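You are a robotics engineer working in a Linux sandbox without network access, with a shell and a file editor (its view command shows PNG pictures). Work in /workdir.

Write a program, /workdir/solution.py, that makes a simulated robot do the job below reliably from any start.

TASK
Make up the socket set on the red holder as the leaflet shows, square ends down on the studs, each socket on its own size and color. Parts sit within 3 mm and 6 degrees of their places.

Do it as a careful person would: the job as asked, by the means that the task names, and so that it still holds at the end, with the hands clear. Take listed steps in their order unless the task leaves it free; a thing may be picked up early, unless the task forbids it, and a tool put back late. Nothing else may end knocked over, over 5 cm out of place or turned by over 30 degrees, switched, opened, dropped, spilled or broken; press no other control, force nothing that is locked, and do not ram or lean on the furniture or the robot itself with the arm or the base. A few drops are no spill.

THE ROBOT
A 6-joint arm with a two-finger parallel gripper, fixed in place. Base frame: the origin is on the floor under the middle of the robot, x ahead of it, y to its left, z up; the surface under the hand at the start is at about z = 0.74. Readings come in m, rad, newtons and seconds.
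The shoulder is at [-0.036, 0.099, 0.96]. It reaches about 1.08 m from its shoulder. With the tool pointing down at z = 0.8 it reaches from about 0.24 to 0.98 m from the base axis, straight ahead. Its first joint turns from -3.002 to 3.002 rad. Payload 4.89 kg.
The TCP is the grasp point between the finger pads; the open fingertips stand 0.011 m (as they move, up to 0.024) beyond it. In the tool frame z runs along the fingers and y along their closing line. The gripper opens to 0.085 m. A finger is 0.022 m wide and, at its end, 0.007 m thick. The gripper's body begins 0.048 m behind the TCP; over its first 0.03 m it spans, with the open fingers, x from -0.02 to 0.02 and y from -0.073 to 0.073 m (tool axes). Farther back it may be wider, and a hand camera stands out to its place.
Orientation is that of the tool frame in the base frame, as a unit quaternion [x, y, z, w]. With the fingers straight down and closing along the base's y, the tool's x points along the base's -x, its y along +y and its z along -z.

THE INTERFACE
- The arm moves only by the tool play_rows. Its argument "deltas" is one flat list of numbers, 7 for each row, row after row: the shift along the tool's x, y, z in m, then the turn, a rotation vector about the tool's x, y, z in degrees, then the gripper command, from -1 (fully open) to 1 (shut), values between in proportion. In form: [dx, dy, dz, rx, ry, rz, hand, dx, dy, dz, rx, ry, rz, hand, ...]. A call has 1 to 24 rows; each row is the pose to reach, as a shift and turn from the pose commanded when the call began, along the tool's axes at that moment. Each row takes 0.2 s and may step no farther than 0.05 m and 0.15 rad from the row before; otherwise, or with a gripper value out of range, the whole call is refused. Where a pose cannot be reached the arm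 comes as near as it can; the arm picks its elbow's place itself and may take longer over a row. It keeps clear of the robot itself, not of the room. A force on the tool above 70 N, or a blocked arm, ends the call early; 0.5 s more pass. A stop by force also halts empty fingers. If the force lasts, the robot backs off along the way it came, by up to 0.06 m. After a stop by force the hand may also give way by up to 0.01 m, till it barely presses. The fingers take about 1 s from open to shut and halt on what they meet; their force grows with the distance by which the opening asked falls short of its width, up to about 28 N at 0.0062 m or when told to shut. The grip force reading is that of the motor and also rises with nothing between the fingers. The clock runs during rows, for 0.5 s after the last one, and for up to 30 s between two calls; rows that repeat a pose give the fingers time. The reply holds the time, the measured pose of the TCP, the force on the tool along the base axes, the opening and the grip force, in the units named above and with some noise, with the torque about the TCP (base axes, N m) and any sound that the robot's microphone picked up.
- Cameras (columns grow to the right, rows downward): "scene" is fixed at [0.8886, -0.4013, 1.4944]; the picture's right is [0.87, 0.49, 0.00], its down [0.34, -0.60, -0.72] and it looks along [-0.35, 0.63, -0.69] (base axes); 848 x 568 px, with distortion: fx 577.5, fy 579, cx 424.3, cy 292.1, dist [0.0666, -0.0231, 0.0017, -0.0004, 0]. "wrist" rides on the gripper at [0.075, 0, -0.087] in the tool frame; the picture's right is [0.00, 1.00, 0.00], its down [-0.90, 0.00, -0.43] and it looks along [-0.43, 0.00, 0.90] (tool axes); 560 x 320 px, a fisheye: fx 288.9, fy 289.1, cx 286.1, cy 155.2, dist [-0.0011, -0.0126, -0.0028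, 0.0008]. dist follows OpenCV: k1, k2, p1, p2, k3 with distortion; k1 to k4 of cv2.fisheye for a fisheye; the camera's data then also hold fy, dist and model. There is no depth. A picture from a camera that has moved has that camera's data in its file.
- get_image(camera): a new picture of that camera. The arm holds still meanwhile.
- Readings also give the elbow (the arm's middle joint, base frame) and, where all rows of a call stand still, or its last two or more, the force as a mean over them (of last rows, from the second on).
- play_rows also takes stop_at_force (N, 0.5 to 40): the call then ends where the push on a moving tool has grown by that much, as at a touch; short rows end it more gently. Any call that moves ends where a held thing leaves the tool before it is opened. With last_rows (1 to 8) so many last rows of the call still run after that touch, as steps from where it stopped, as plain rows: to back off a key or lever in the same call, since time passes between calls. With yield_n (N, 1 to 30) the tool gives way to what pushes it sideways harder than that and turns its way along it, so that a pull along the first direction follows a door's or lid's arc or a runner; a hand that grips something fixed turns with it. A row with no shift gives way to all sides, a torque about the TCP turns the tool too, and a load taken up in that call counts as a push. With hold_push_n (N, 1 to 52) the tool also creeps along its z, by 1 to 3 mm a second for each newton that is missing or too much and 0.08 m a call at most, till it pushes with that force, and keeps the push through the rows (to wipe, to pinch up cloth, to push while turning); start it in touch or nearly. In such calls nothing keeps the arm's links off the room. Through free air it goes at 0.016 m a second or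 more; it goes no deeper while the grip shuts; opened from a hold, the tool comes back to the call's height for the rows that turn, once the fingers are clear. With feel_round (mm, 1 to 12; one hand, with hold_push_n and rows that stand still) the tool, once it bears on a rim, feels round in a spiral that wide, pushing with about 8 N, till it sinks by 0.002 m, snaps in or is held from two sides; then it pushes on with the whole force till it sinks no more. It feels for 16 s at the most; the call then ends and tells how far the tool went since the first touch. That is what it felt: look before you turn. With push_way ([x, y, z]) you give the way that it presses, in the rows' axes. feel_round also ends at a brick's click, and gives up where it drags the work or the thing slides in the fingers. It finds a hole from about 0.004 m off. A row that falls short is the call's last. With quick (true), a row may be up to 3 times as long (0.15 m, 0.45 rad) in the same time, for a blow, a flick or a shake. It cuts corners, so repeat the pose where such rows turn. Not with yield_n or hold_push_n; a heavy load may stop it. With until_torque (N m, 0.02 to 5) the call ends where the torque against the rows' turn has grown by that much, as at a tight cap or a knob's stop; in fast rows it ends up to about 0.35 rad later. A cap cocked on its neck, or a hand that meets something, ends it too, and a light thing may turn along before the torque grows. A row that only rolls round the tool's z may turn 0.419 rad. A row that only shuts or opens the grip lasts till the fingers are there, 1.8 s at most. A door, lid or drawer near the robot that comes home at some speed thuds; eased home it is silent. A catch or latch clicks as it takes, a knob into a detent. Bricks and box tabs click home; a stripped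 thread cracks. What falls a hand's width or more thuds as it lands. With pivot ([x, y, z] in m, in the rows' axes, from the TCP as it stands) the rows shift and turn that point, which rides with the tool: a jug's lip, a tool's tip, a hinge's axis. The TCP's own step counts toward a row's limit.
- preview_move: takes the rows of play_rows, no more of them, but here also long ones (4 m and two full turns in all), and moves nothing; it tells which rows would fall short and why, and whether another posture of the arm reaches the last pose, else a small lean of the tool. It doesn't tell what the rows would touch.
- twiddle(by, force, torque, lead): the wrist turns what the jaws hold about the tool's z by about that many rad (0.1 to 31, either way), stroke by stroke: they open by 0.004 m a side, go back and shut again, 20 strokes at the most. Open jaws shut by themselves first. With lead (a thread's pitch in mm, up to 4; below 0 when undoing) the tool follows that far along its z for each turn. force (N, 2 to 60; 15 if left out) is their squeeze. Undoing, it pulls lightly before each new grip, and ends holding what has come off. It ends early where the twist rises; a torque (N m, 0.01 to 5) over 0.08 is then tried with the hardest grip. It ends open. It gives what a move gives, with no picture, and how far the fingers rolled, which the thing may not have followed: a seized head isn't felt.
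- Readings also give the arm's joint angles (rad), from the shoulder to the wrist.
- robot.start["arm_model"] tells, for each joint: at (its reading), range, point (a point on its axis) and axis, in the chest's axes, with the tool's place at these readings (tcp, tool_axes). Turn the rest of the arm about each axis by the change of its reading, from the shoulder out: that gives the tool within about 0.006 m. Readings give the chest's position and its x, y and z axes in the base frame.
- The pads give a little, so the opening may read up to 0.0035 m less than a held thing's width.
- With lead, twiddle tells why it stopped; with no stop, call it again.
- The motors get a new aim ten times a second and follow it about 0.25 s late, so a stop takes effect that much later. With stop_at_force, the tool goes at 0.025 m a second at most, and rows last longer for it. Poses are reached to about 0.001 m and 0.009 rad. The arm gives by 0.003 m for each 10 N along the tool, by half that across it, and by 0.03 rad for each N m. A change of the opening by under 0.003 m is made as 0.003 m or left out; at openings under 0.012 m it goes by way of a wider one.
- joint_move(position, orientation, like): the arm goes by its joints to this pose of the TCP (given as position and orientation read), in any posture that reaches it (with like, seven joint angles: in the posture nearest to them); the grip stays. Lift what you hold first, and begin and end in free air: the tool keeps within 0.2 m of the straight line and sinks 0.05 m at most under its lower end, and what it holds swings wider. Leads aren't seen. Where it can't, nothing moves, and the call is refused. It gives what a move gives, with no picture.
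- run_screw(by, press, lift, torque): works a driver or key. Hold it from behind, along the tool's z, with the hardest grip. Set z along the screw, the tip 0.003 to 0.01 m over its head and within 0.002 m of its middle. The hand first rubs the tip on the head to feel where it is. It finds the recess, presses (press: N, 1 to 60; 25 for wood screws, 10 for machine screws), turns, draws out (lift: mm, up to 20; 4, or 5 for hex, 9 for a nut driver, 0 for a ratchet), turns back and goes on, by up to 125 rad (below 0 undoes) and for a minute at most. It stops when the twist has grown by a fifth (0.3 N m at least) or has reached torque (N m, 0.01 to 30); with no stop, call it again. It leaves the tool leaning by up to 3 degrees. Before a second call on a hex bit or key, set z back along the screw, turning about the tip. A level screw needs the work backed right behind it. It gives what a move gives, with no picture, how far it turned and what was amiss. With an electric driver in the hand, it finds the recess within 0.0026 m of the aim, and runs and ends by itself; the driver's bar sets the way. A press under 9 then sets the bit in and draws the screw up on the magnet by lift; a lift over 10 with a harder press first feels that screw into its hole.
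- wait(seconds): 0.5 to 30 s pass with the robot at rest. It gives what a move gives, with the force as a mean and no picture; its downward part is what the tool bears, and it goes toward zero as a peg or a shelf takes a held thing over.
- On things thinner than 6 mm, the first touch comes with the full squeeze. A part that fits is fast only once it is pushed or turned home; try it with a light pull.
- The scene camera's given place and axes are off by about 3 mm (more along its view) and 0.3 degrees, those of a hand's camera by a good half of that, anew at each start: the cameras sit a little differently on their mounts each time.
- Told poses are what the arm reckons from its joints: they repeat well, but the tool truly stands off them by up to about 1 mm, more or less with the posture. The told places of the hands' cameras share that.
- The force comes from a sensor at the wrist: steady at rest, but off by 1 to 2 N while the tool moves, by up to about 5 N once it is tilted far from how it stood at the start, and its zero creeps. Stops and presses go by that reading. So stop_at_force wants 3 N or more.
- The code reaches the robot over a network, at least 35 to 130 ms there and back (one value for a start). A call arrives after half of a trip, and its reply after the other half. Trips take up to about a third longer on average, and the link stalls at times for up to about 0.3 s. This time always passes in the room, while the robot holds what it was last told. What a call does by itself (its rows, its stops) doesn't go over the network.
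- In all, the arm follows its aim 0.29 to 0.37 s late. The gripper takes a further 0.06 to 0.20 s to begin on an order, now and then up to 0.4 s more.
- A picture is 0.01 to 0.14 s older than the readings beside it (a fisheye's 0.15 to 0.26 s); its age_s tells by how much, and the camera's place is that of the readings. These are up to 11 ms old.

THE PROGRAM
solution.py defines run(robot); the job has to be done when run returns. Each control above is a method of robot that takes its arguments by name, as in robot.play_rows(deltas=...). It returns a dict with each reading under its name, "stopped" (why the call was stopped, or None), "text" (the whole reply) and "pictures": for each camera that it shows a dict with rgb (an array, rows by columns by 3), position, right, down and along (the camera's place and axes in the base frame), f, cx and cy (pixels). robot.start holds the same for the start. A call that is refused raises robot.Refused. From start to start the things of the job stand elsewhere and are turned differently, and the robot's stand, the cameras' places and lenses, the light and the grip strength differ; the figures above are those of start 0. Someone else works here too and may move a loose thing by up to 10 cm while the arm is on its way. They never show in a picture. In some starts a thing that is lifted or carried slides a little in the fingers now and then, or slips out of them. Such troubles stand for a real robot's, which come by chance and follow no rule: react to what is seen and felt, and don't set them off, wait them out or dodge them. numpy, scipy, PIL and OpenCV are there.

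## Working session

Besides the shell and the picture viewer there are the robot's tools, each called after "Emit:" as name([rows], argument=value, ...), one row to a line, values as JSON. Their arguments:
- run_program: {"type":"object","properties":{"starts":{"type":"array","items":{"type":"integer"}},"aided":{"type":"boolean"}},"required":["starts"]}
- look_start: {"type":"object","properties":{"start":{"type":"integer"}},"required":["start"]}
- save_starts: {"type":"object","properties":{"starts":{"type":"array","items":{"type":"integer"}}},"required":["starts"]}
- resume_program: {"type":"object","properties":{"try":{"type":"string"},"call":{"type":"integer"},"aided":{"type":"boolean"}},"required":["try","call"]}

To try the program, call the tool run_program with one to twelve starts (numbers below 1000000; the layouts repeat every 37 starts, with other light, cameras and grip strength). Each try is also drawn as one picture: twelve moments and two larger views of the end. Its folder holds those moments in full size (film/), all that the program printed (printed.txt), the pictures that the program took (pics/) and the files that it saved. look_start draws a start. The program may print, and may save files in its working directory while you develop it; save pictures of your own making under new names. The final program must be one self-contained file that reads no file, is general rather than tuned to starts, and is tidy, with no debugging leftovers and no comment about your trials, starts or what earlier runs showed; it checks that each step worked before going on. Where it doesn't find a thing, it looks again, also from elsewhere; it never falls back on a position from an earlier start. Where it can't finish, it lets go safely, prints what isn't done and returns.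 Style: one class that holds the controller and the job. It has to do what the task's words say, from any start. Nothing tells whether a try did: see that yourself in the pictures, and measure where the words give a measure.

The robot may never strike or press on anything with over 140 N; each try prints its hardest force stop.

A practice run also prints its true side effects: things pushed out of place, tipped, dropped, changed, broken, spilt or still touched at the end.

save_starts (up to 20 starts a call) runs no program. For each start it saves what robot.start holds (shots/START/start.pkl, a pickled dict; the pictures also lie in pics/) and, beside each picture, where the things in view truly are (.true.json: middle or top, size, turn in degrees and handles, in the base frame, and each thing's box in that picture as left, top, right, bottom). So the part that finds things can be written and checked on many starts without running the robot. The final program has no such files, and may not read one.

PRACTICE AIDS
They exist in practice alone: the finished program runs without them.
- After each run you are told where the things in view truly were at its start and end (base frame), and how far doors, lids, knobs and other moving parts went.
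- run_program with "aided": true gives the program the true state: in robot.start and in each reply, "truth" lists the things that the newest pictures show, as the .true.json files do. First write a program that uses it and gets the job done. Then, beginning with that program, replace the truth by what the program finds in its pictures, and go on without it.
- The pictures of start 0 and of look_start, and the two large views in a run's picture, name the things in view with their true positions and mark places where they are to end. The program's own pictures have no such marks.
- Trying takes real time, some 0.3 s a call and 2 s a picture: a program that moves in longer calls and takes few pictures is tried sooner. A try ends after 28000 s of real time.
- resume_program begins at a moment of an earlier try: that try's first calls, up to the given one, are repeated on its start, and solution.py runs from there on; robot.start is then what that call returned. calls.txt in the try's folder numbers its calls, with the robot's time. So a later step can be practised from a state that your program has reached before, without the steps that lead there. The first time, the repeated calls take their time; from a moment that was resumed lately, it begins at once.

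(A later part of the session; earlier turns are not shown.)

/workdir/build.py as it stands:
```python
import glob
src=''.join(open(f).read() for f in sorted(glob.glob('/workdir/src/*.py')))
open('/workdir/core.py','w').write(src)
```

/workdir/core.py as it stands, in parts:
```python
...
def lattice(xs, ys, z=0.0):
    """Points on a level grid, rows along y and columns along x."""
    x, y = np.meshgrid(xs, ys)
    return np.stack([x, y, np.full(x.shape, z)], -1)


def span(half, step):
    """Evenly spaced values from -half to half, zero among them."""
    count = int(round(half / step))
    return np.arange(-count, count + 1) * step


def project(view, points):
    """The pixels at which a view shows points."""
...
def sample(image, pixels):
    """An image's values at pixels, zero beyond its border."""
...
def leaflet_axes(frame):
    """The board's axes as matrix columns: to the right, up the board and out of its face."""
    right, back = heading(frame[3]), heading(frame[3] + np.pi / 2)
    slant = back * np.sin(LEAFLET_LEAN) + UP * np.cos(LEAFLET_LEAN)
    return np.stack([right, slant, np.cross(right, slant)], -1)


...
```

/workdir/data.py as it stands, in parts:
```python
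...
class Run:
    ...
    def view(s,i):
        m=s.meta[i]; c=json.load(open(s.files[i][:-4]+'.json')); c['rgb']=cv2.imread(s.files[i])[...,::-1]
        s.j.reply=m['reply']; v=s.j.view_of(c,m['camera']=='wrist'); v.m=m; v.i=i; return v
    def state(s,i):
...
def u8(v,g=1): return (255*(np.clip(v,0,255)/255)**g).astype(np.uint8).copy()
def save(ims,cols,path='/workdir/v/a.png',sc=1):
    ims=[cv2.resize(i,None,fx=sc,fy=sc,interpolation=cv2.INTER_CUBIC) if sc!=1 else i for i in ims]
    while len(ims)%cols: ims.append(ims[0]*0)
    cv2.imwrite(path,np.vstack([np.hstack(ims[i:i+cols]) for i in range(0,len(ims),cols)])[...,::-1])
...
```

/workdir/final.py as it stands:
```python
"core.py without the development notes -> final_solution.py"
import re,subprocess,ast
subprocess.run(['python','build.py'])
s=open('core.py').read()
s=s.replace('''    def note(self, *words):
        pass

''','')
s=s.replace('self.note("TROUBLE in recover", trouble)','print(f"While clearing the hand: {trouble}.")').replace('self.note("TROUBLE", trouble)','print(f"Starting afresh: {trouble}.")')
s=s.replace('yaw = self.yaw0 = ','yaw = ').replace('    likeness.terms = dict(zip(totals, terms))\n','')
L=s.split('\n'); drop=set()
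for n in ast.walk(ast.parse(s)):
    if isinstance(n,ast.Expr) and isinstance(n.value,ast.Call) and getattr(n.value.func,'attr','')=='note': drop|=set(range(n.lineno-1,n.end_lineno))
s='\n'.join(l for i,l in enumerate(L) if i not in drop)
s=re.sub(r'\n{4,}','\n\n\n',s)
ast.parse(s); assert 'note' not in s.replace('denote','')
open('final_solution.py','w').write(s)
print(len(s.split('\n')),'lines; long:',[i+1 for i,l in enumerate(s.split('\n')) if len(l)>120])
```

Emit:
resume_program(try="022_start22", call=91, aided=true)

```text
start 22: the program ran to its end; ended at 292 s after 14 calls; force stops 0; side effects: none; picture: runs/030_start22/film.png
truly, at the start (base frame, m): socket holder middle [0.683, 0.326, 0.759], turned -49.0 degrees; red banded socket middle [0.527, 0.704, 0.759], turned 58.0 degrees; red banded deep socket middle [1.048, 0.127, 0.779], turned -117.0 degrees; orange banded socket middle [0.647, 0.103, 0.759], turned 137.0 degrees; orange banded deep socket middle [0.791, -0.044, 0.779], turned 118.0 degrees; yellow banded socket middle [0.309, 0.47, 0.759], turned 116.0 degrees; yellow banded deep socket middle [1.002, 0.35, 0.779], turned 0.0 degrees; green banded socket middle [0.624, 0.648, 0.759], turned 4.0 degrees; green banded deep socket middle [0.665, 0.584, 0.779], turned -103.0 degrees; blue banded socket middle [0.794, 0.111, 0.759], turned -121.0 degrees; blue banded deep socket middle [0.419, 0.449, 0.779], turned -110.0 degrees; purple banded socket middle [1.006, 0.251, 0.759], turned 14.0 degrees; purple banded deep socket middle [0.357, 0.382, 0.779], turned -51.0 degrees; white banded socket middle [0.852, 0.142, 0.759], turned -148.0 degrees; white banded deep socket middle [0.504, 0.522, 0.779], turned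 68.0 degrees; square drive adapter middle [0.458, 0.617, 0.759], turned -132.0 degrees
truly, at the end (base frame, m): socket holder middle [0.683, 0.326, 0.759], turned -49.0 degrees; red banded socket middle [0.527, 0.704, 0.759], turned 58.0 degrees; red banded deep socket middle [0.632, 0.483, 0.791], turned -48.0 degrees; orange banded socket middle [0.647, 0.103, 0.759], turned 137.0 degrees; orange banded deep socket middle [0.656, 0.454, 0.791], turned 134.0 degrees; yellow banded socket middle [0.309, 0.47, 0.759], turned 116.0 degrees; yellow banded deep socket middle [0.682, 0.424, 0.791], turned 44.0 degrees; green banded socket middle [0.624, 0.648, 0.759], turned 4.0 degrees; green banded deep socket middle [0.665, 0.584, 0.779], turned -103.0 degrees; blue banded socket middle [0.794, 0.111, 0.759], turned -121.0 degrees; blue banded deep socket middle [0.419, 0.449, 0.779], turned -110.0 degrees; purple banded socket middle [1.006, 0.251, 0.759], turned 14.0 degrees; purple banded deep socket middle [0.357, 0.382, 0.779], turned -51.0 degrees; white banded socket middle [0.852, 0.142, 0.759], turned -148.0 degrees; white banded deep socket middle [0.504, 0.522, 0.779], turned 68.0 degrees; square drive adapter middle [0.458, 0.617, 0.759], turned -132.0 degrees
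calls 14 pics 3 sim 292 real 21

[2 p1 265s] SLID 24 0.6971
[2 p1 265s] held true-mine [-1.2 0.9 -1.6] tilt 0
[4 p1 271s] press 6.2 [0. 0. 6.] 0 0 [0.3 0.1 -1.]
[5 p1 274s] press 5.9 [0.1 0. 6.2] 8 -0.28 [-0.2 0. -2.2]
[6 p1 277s] press 6.3 [0.1 0. 6.2] -8 0.29 [-0.1 0.2 -2.9]
[6 p1 277s] caught? deep 5.7
[7 p1 279s] press 2.1 [0.1 0. -0.8] 0 -0.12 [-1.6 -0.1 3.9]
[8 p1 280s] press 2 [0.1 0. -4.9] 0 -0.07 [-3.3 -1.1 11.9]
[14 p3 292s] seated? yellow deep socket 0 0.8176 0.8176
```

Emit:
resume_program(try="021_start0", call=226, aided=true)

```text
start 0: the program ran to its end; ended at 645 s after 17 calls; force stops 0; side effects: none; picture: runs/031_start0/film.png
truly, at the start (base frame, m): socket holder middle [0.588, 0.249, 0.759], turned -46.0 degrees; red banded socket middle [0.386, 0.398, 0.759], turned 59.0 degrees; red banded deep socket middle [0.787, 0.053, 0.779], turned 122.0 degrees; orange banded socket middle [0.663, -0.124, 0.759], turned -12.0 degrees; orange banded deep socket middle [0.762, 0.002, 0.779], turned 21.0 degrees; yellow banded socket middle [0.4, 0.493, 0.759], turned 73.0 degrees; yellow banded deep socket middle [0.442, 0.091, 0.779], turned -120.0 degrees; green banded socket middle [0.358, 0.534, 0.759], turned 96.0 degrees; green banded deep socket middle [0.46, 0.544, 0.779], turned 130.0 degrees; blue banded socket middle [0.817, 0.092, 0.759], turned 146.0 degrees; blue banded deep socket middle [0.255, 0.292, 0.779], turned 102.0 degrees; purple banded socket middle [0.902, 0.159, 0.759], turned 135.0 degrees; purple banded deep socket middle [0.353, 0.355, 0.779], turned -51.0 degrees; white banded socket middle [0.887, 0.024, 0.759], turned -68.0 degrees; white banded deep socket middle [0.605, 0.43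, 0.779], turned 139.0 degrees; square drive adapter middle [0.525, 0.504, 0.759], turned 154.0 degrees
truly, at the end (base frame, m): socket holder middle [0.588, 0.249, 0.759], turned -46.0 degrees; red banded socket middle [0.386, 0.398, 0.759], turned 59.0 degrees; red banded deep socket middle [0.528, 0.402, 0.791], turned 137.0 degrees; orange banded socket middle [0.663, -0.124, 0.759], turned -12.0 degrees; orange banded deep socket middle [0.554, 0.375, 0.791], turned 47.0 degrees; yellow banded socket middle [0.4, 0.493, 0.759], turned 73.0 degrees; yellow banded deep socket middle [0.582, 0.347, 0.791], turned -43.0 degrees; green banded socket middle [0.358, 0.534, 0.759], turned 96.0 degrees; green banded deep socket middle [0.61, 0.318, 0.791], turned 137.0 degrees; blue banded socket middle [0.589, 0.237, 0.771], turned 137.0 degrees; blue banded deep socket middle [0.641, 0.287, 0.791], turned 46.0 degrees; purple banded socket middle [0.621, 0.204, 0.771], turned 137.0 degrees; purple banded deep socket middle [0.673, 0.254, 0.791], turned -43.0 degrees; white banded socket middle [0.657, 0.168, 0.771], turned -43.0 degrees; white banded deep socket middle [0.708, 0.218, 0.791], turned -133.0 degrees; square drive adapter middle [0.525, 0.504, 0.759], turned 154.0 degrees
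calls 17 pics 2 sim 645 real 37

[2 p1 607s] SLID 17 0.8275
[2 p1 607s] held true-mine [-0.2 1.5 -0.2] tilt 0
[4 p1 613s] press 11.9 [0. 0. 6.] 0 -0.04 [-0.7 0.8 14.5]
[5 p1 615s] press 15.9 [-0.2 0. 15.9] 8 -0.03 [0.2 -0.2 -1.4]
[6 p1 618s] press 15.6 [-0.2 0. 15.9] -8 -0.04 [0.2 0.1 -1.3]
[6 p1 618s] caught? short -0.1
[7 p1 621s] press 12.3 [-0.2 0. 6.4] 4 -0.04 [0.4 0.8 11.8]
[8 p1 624s] press 12 [-0.2 0.1 6.4] -4 -0.05 [1.1 -0.8 11.4]
[9 p1 627s] press 6.3 [-0. 0.2 6.4] -29 0.01 [2.5 1. -1.5]
[10 p1 630s] press 6.2 [0.2 0.5 6.3] -21 -0.19 [0. 0.3 -0.1]
[11 p1 632s] press 6.2 [0.2 0.5 6.3] -37 0.21 [0.7 0. -0.3]
[11 p1 632s] caught? short 4
[12 p1 635s] press 1.3 [0.2 0.5 -0.7] -29 -0.29 [0. -0.4 2.8]
[13 p1 636s] press -0.3 [0.2 0.5 -5.7] -29 -0.21 [-2.3 -0.7 11.1]
```

Emit:
resume_program(try="029_start59", call=247, aided=true)

```text
start 59: the program ran to its end; ended at 852 s after 77 calls; force stops 0; side effects: none; picture: runs/032_start59/film.png
truly, at the start (base frame, m): socket holder middle [0.683, 0.326, 0.759], turned -49.0 degrees; red banded socket middle [0.527, 0.704, 0.759], turned 58.0 degrees; red banded deep socket middle [1.048, 0.127, 0.779], turned -117.0 degrees; orange banded socket middle [0.647, 0.103, 0.759], turned 137.0 degrees; orange banded deep socket middle [0.791, -0.044, 0.779], turned 118.0 degrees; yellow banded socket middle [0.309, 0.47, 0.759], turned 116.0 degrees; yellow banded deep socket middle [1.002, 0.35, 0.779], turned 0.0 degrees; green banded socket middle [0.624, 0.648, 0.759], turned 4.0 degrees; green banded deep socket middle [0.665, 0.584, 0.779], turned -103.0 degrees; blue banded socket middle [0.794, 0.111, 0.759], turned -121.0 degrees; blue banded deep socket middle [0.419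, 0.449, 0.779], turned -110.0 degrees; purple banded socket middle [1.006, 0.251, 0.759], turned 14.0 degrees; purple banded deep socket middle [0.357, 0.382, 0.779], turned -51.0 degrees; white banded socket middle [0.852, 0.142, 0.759], turned -148.0 degrees; white banded deep socket middle [0.504, 0.522, 0.779], turned 68.0 degrees; square drive adapter middle [0.458, 0.617, 0.759], turned -132.0 degrees
truly, at the end (base frame, m): socket holder middle [0.683, 0.326, 0.759], turned -49.0 degrees; red banded socket middle [0.527, 0.704, 0.759], turned 58.0 degrees; red banded deep socket middle [0.632, 0.483, 0.791], turned -47.0 degrees; orange banded socket middle [0.647, 0.103, 0.759], turned 137.0 degrees; orange banded deep socket middle [0.656, 0.454, 0.791], turned 134.0 degrees; yellow banded socket middle [0.309, 0.47, 0.759], turned 116.0 degrees; yellow banded deep socket middle [0.682, 0.424, 0.791], turned 44.0 degrees; green banded socket middle [0.624, 0.648, 0.759], turned 4.0 degrees; green banded deep socket middle [0.709, 0.393, 0.791], turned -46.0 degrees; blue banded socket middle [0.794, 0.111, 0.759], turned -121.0 degrees; blue banded deep socket middle [0.49, 0.455, 0.755], turned 41.0 degrees; purple banded socket middle [1.006, 0.251, 0.759], turned 14.0 degrees; purple banded deep socket middle [0.767, 0.326, 0.791], turned -46.0 degrees; white banded socket middle [0.852, 0.142, 0.759], turned -148.0 degrees; white banded deep socket middle [0.8, 0.288, 0.791], turned 44.0 degrees; square drive adapter middle [0.458, 0.617, 0.759], turned -132.0 degrees
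calls 77 pics 13 sim 852 real 150
[29 p1 732s] TROUBLE the white deep socket did not go onto its seat
[42 p3 760s] TROUBLE the white deep socket is no longer where it was
[2 p1 671s] SLID 31 0.4191
[2 p1 671s] held true-mine [10.6 -9.1 -0.] tilt 21
[4 p1 677s] press 5.6 [0. 0. 6.] 0 0 [0.6 -0.5 -3.7]
[5 p1 679s] press 5.4 [0.1 0. 5.6] 8 0.02 [0.1 0. -3.7]
[6 p1 682s] press 5.5 [0.1 0. 5.6] -8 0 [0.2 -0.5 -3.7]
[6 p1 682s] caught? deep -0.2
[7 p1 684s] press 4.2 [0.1 0. 0.1] 5 0 [-0.8 -0.8 6.2]
[8 p1 687s] press 4.2 [0.1 -0.2 0.1] -5 0.01 [-0.1 0.7 3.7]
[9 p1 689s] press 4 [-0.1 -0.1 0.1] -10 0.03 [1.8 1.1 4.7]
[10 p1 692s] press 3.9 [-0. 0.2 0.1] 10 -0.01 [-1.5 -2.1 5.8]
[11 p1 695s] press 4.1 [0. -0.2 0.1] 0 0.01 [0.4 0.1 5.3]
[12 p1 697s] press 4.1 [0. -0.2 0.1] 5 0 [-0.8 -0.2 4.]
[13 p1 698s] press 4 [-0.1 -0.3 0.1] 10 -0.02 [-1.2 -1.6 6.1]
[14 p1 700s] press 4 [-0. -0.6 0.1] 15 -0.01 [-1.4 -2. 3.7]
```

```bash
cd /workdir && ls v | head -50; ls runs/022_start22/film | head; python - <<'EOF'
from data import *
r=Run('022_start22'); j=r.state(5); ims=[]
ax=leaflet_axes(j.leaflet)
best=[]
for i in range(len(r.meta)):
    if r.meta[i]['camera']!='wrist': continue
    v=r.view(i); P=j.leaflet[:3]+lattice(span(0.215,0.02),np.arange(0.3,0,-0.02))@ax.T
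    f=sample(v.free,project(v,P)).mean(); d=np.linalg.norm(P.mean((0,1))-v.position); best.append((f/d,i,f,d))
best.sort(reverse=True); print(best[:4])
for _,i,_,_ in best[:2]:
    v=r.view(i); P=j.leaflet[:3]+lattice(span(0.215,0.0005),np.arange(0.3,0,-0.0005))@ax.T
    ims.append(u8(sample(v.rgb,project(v,P)),0.8))
save(ims,2)
EOF
```

```text
a.png
b.png
c.png
m0.png
m1.png
m2.png
m3.png
m4.png
o1.txt
o2.txt
slide.pkl
00_0s.png
01_55s.png
02_135s.png
03_195s.png
04_278s.png
05_388s.png
06_540s.png
07_750s.png
08_1037s.png
09_1215s.png
[(np.float64(0.8055641554605445), 24, np.float32(0.25780118), np.float64(0.32002562846171656)), (np.float64(0.7740381865505079), 23, np.float32(0.14919327), np.float64(0.1927466558975195)), (np.float64(0.7661745192252436), 120, np.float32(0.2240291), np.float64(0.2923995621876431)), (np.float64(0.7302401975110607), 19, np.float32(0.295471), np.float64(0.4046216759901666))]
```

View /workdir/v/a.png

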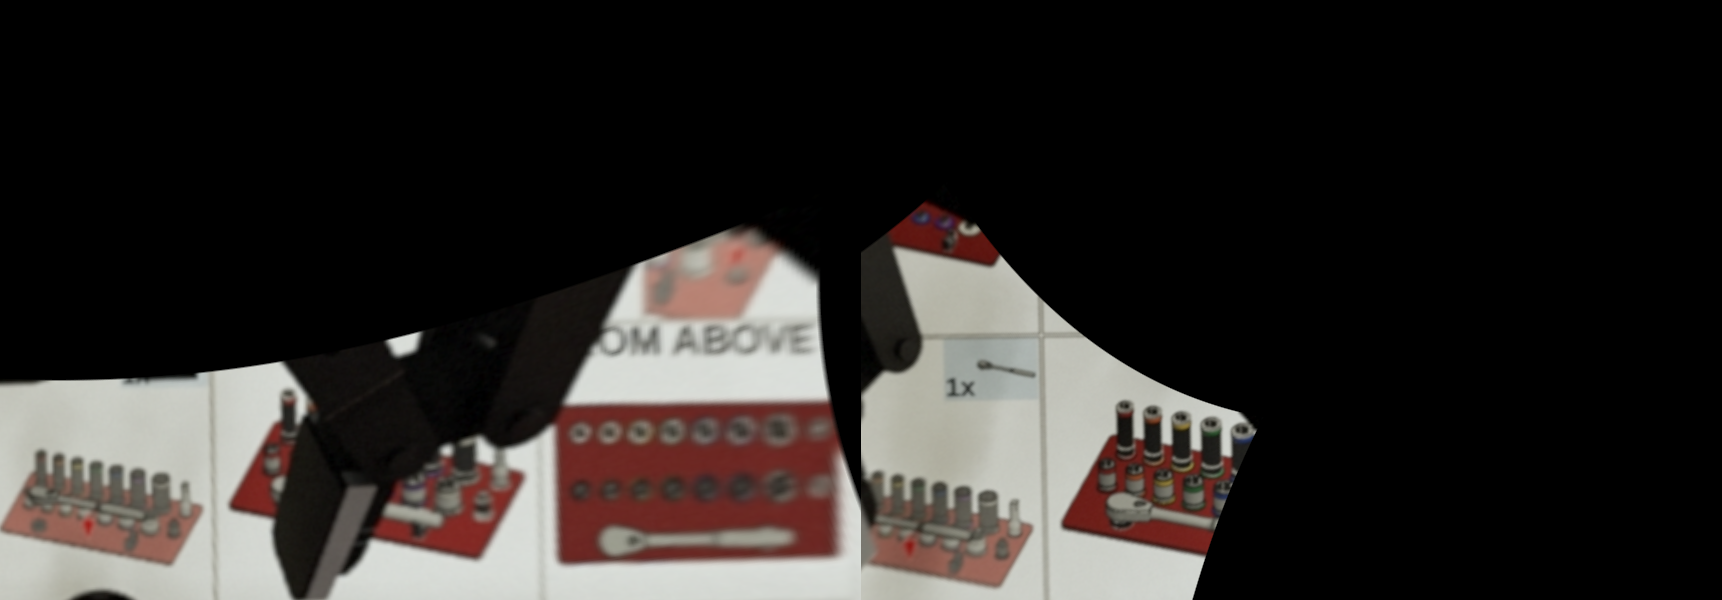

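```bash
cd /workdir && ls runs | head -20; ls runs/001_start0/pics runs/002_start0/pics 2>/dev/null | grep png | head -40; ls pics | head
```

```text
002_start1
004_start0
005_start0
006_start0
007_start0
008_start0
009_start0
010_start0
011_start0
012_start0
013_start1
013_start12
013_start3
013_start6
014_start0
014_start1
014_start2
014_start3
015_start3
015_start4
```

```bash
cd /workdir && ls runs/002_start1/pics | grep png | tr '\n' ' '; ls runs/004_start0/pics | grep png | tr '\n' ' '; python - <<'EOF'
from data import *
ims=[cv2.imread(f)[...,::-1] for f in sorted(glob.glob('runs/002_start1/pics/*wrist.png'))][:12]
save(ims,3)
EOF
```

```text
000_scene.png 000_wrist.png 000_scene.png 000_wrist.png 003_wrist.png 006_wrist.png 008_wrist.png 010_wrist.png 013_wrist.png 015_wrist.png 017_wrist.png 021_wrist.png 023_wrist.png 025_wrist.png 028_wrist.png 031_wrist.png 036_wrist.png 041_wrist.png 045_wrist.png 050_wrist.png 055_wrist.png 060_wrist.png 064_wrist.png 069_wrist.png 
```

View /workdir/v/a.png

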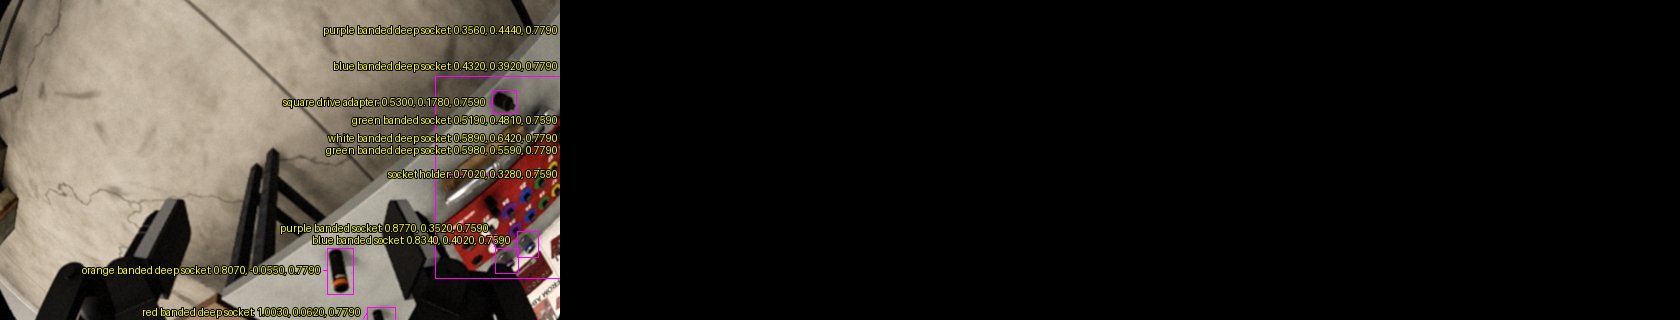

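```bash
cd /workdir && python - <<'EOF'
from data import *
ims=[cv2.imread(f)[...,::-1] for f in sorted(glob.glob('runs/004_start0/pics/*wrist.png'))][1:13]
save(ims,3)
EOF
```

```text
(no output)
```

View /workdir/v/a.png

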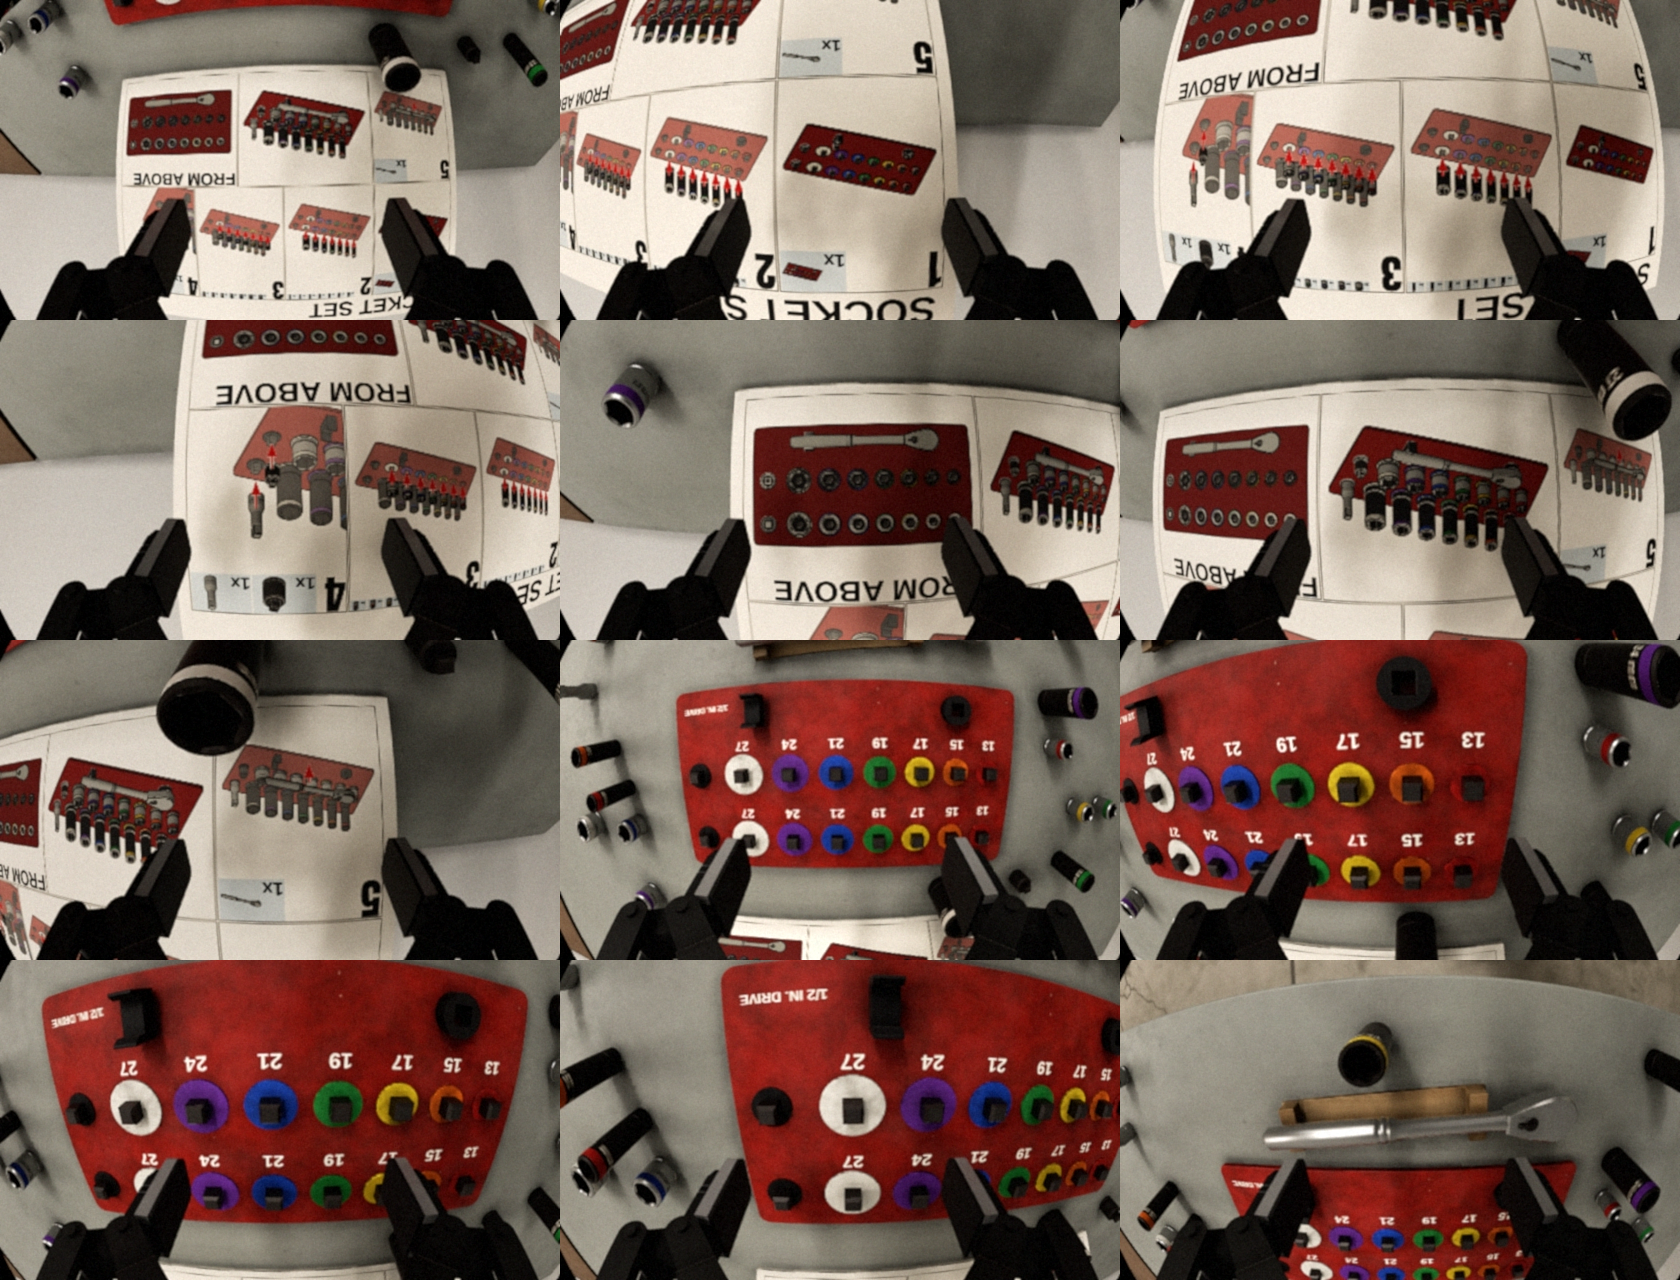

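```bash
cd /workdir && python final.py && awk 'length>120 {print FILENAME":"FNR": "$0}' src/*.py | grep -v "self.note" | sed 's/^src\///'
```

```text
1941 lines; long: [250, 302, 482, 521, 855, 897, 904, 905, 1302, 1320, 1358, 1394, 1395, 1467, 1506, 1528, 1557, 1576, 1632, 1646, 1650, 1694, 1698, 1863]
10_body.py:57:              new_part("extension", "extension", None, [(0, 22, 11.7), (22, 31, 9.3), (31, 62, 7.25), (62, 75, 7.5)], (50, 13, 14),
10_body.py:109:                   for near, far, radius in ((0.015, HANDLE[0, 0], 0.012), (HANDLE[0, 0], HANDLE[1, 0], 0.008), HANDLE[1])]
15_cues.py:107:                                    sight.wall((low + high) / 2), slack, *look) * np.maximum(1 - backed / (high - low), 0)
15_cues.py:146:                             (lambda tones: darkness(tones / (1 + 0.7 * lying[..., None]))) if part.black else metal_match,
20_motion.py:195:                          for middle, axis, half, radius in rods(imagined(self.held.part, self.held.foot, self.held.turn))
20_motion.py:237:         for corners in sorted([*map(rod_corners, cylinders), *map(box_corners, boxes)], key=lambda box: box[:, 2].max()):
20_motion.py:244:         firsts = np.vstack([start[:3], to_world(bench, lattice(span(0.45, 0.02), span(0.22, 0.02)).reshape(-1, 3))])[:, :2]
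20_motion.py:245:         seconds = to_world(np.r_[goal[:3], bench[3]], lattice(span(0.072, 0.012), span(0.072, 0.012)).reshape(-1, 3))[:, :2]
45_score.py:88:         floor = self.holder[2] + PLATE[2] * (np.abs((middle - self.holder[:3]) @ spun(self.holder[3])) < PLATE)[:2].all()
45_score.py:106:             middle, way, rolls, slides = middle_of(handle), spine_of(handle), span(180, 10)[1:] * DEG, span(0.012, 0.003)
50_parts.py:7:         """Rules out the pose of a part that could not be gripped in it, or its whole place, unless it was plain to see."""
50_parts.py:44:                     self.rest = np.r_[part.foot + spine_of(part) * REST_AT - UP * ON_REST, bearing_of(spine_of(part)), 0]
50_parts.py:45:         points = [*to_world(self.holder, lattice(PLATE[0] * np.array([-1, 1]), PLATE[1] * np.array([-1, 1])).reshape(-1, 3))]
50_parts.py:121:                 to_world(self.bench(), (*place, 0.02)), distance, count, 0.8 * part.searches)], self.holder, (0.64, 0.36)
50_parts.py:162:         views = [self.look_at(to_world(self.holder, (x, 0, 0.04)), self.holder[3] + np.pi / 2, 0.27, 20 * DEG, floor=0.125)
70_handle.py:17:             places += [(middle_of(part) + unit(np.cross(axis, UP)) * off, part.height, True) for off in (0, -0.007, 0.007)]
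70_handle.py:46:             closing = spine * np.sign(axes[:, 1] @ spine) if by_ends else unit(axes[:, 1] - spine * (axes[:, 1] @ spine))
70_handle.py:65:         """The room that the hand, open round a part, has on its way in to poses; roughly, where it is under the least."""
70_handle.py:121:         spots = to_world(np.r_[self.holder[:3], self.bench()[3]], lattice(span(0.45, 0.015), span(0.24, 0.015)).reshape(-1, 3))
70_handle.py:135:         return any(min(self.grip_rooms([self.grasps(part, way * tilt * DEG)[index] for tilt in (36, 48)], 0)) > LEAST_ROOM
70_handle.py:139:         """A pose that lays the held ratchet on its rest by a flat of its handle, more upright than it lay there; or None."""
70_handle.py:183:             (lay, place, skew * DEG) for skew in ((0, 12, -12, 24, -24) if lying and not ratchet else (0,)) for place in places]
70_handle.py:187:                 grasps = [grasp for tilt in span(60, 6 if lying else 12) * DEG if lying or not lay or abs(tilt) > np.pi / 2 - STEEPEST
70_handle.py:322:         yaw = self.yaw0 = self.unwound(self.placing(hold, seat, yaw + min(wrap(self.seat_yaws(hold) - yaw), key=abs)))[3]
80_job.py:17:             for other in sorted(self.placed(part), key=lambda other: np.linalg.norm(middle_of(other) - middle_of(part))):
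```

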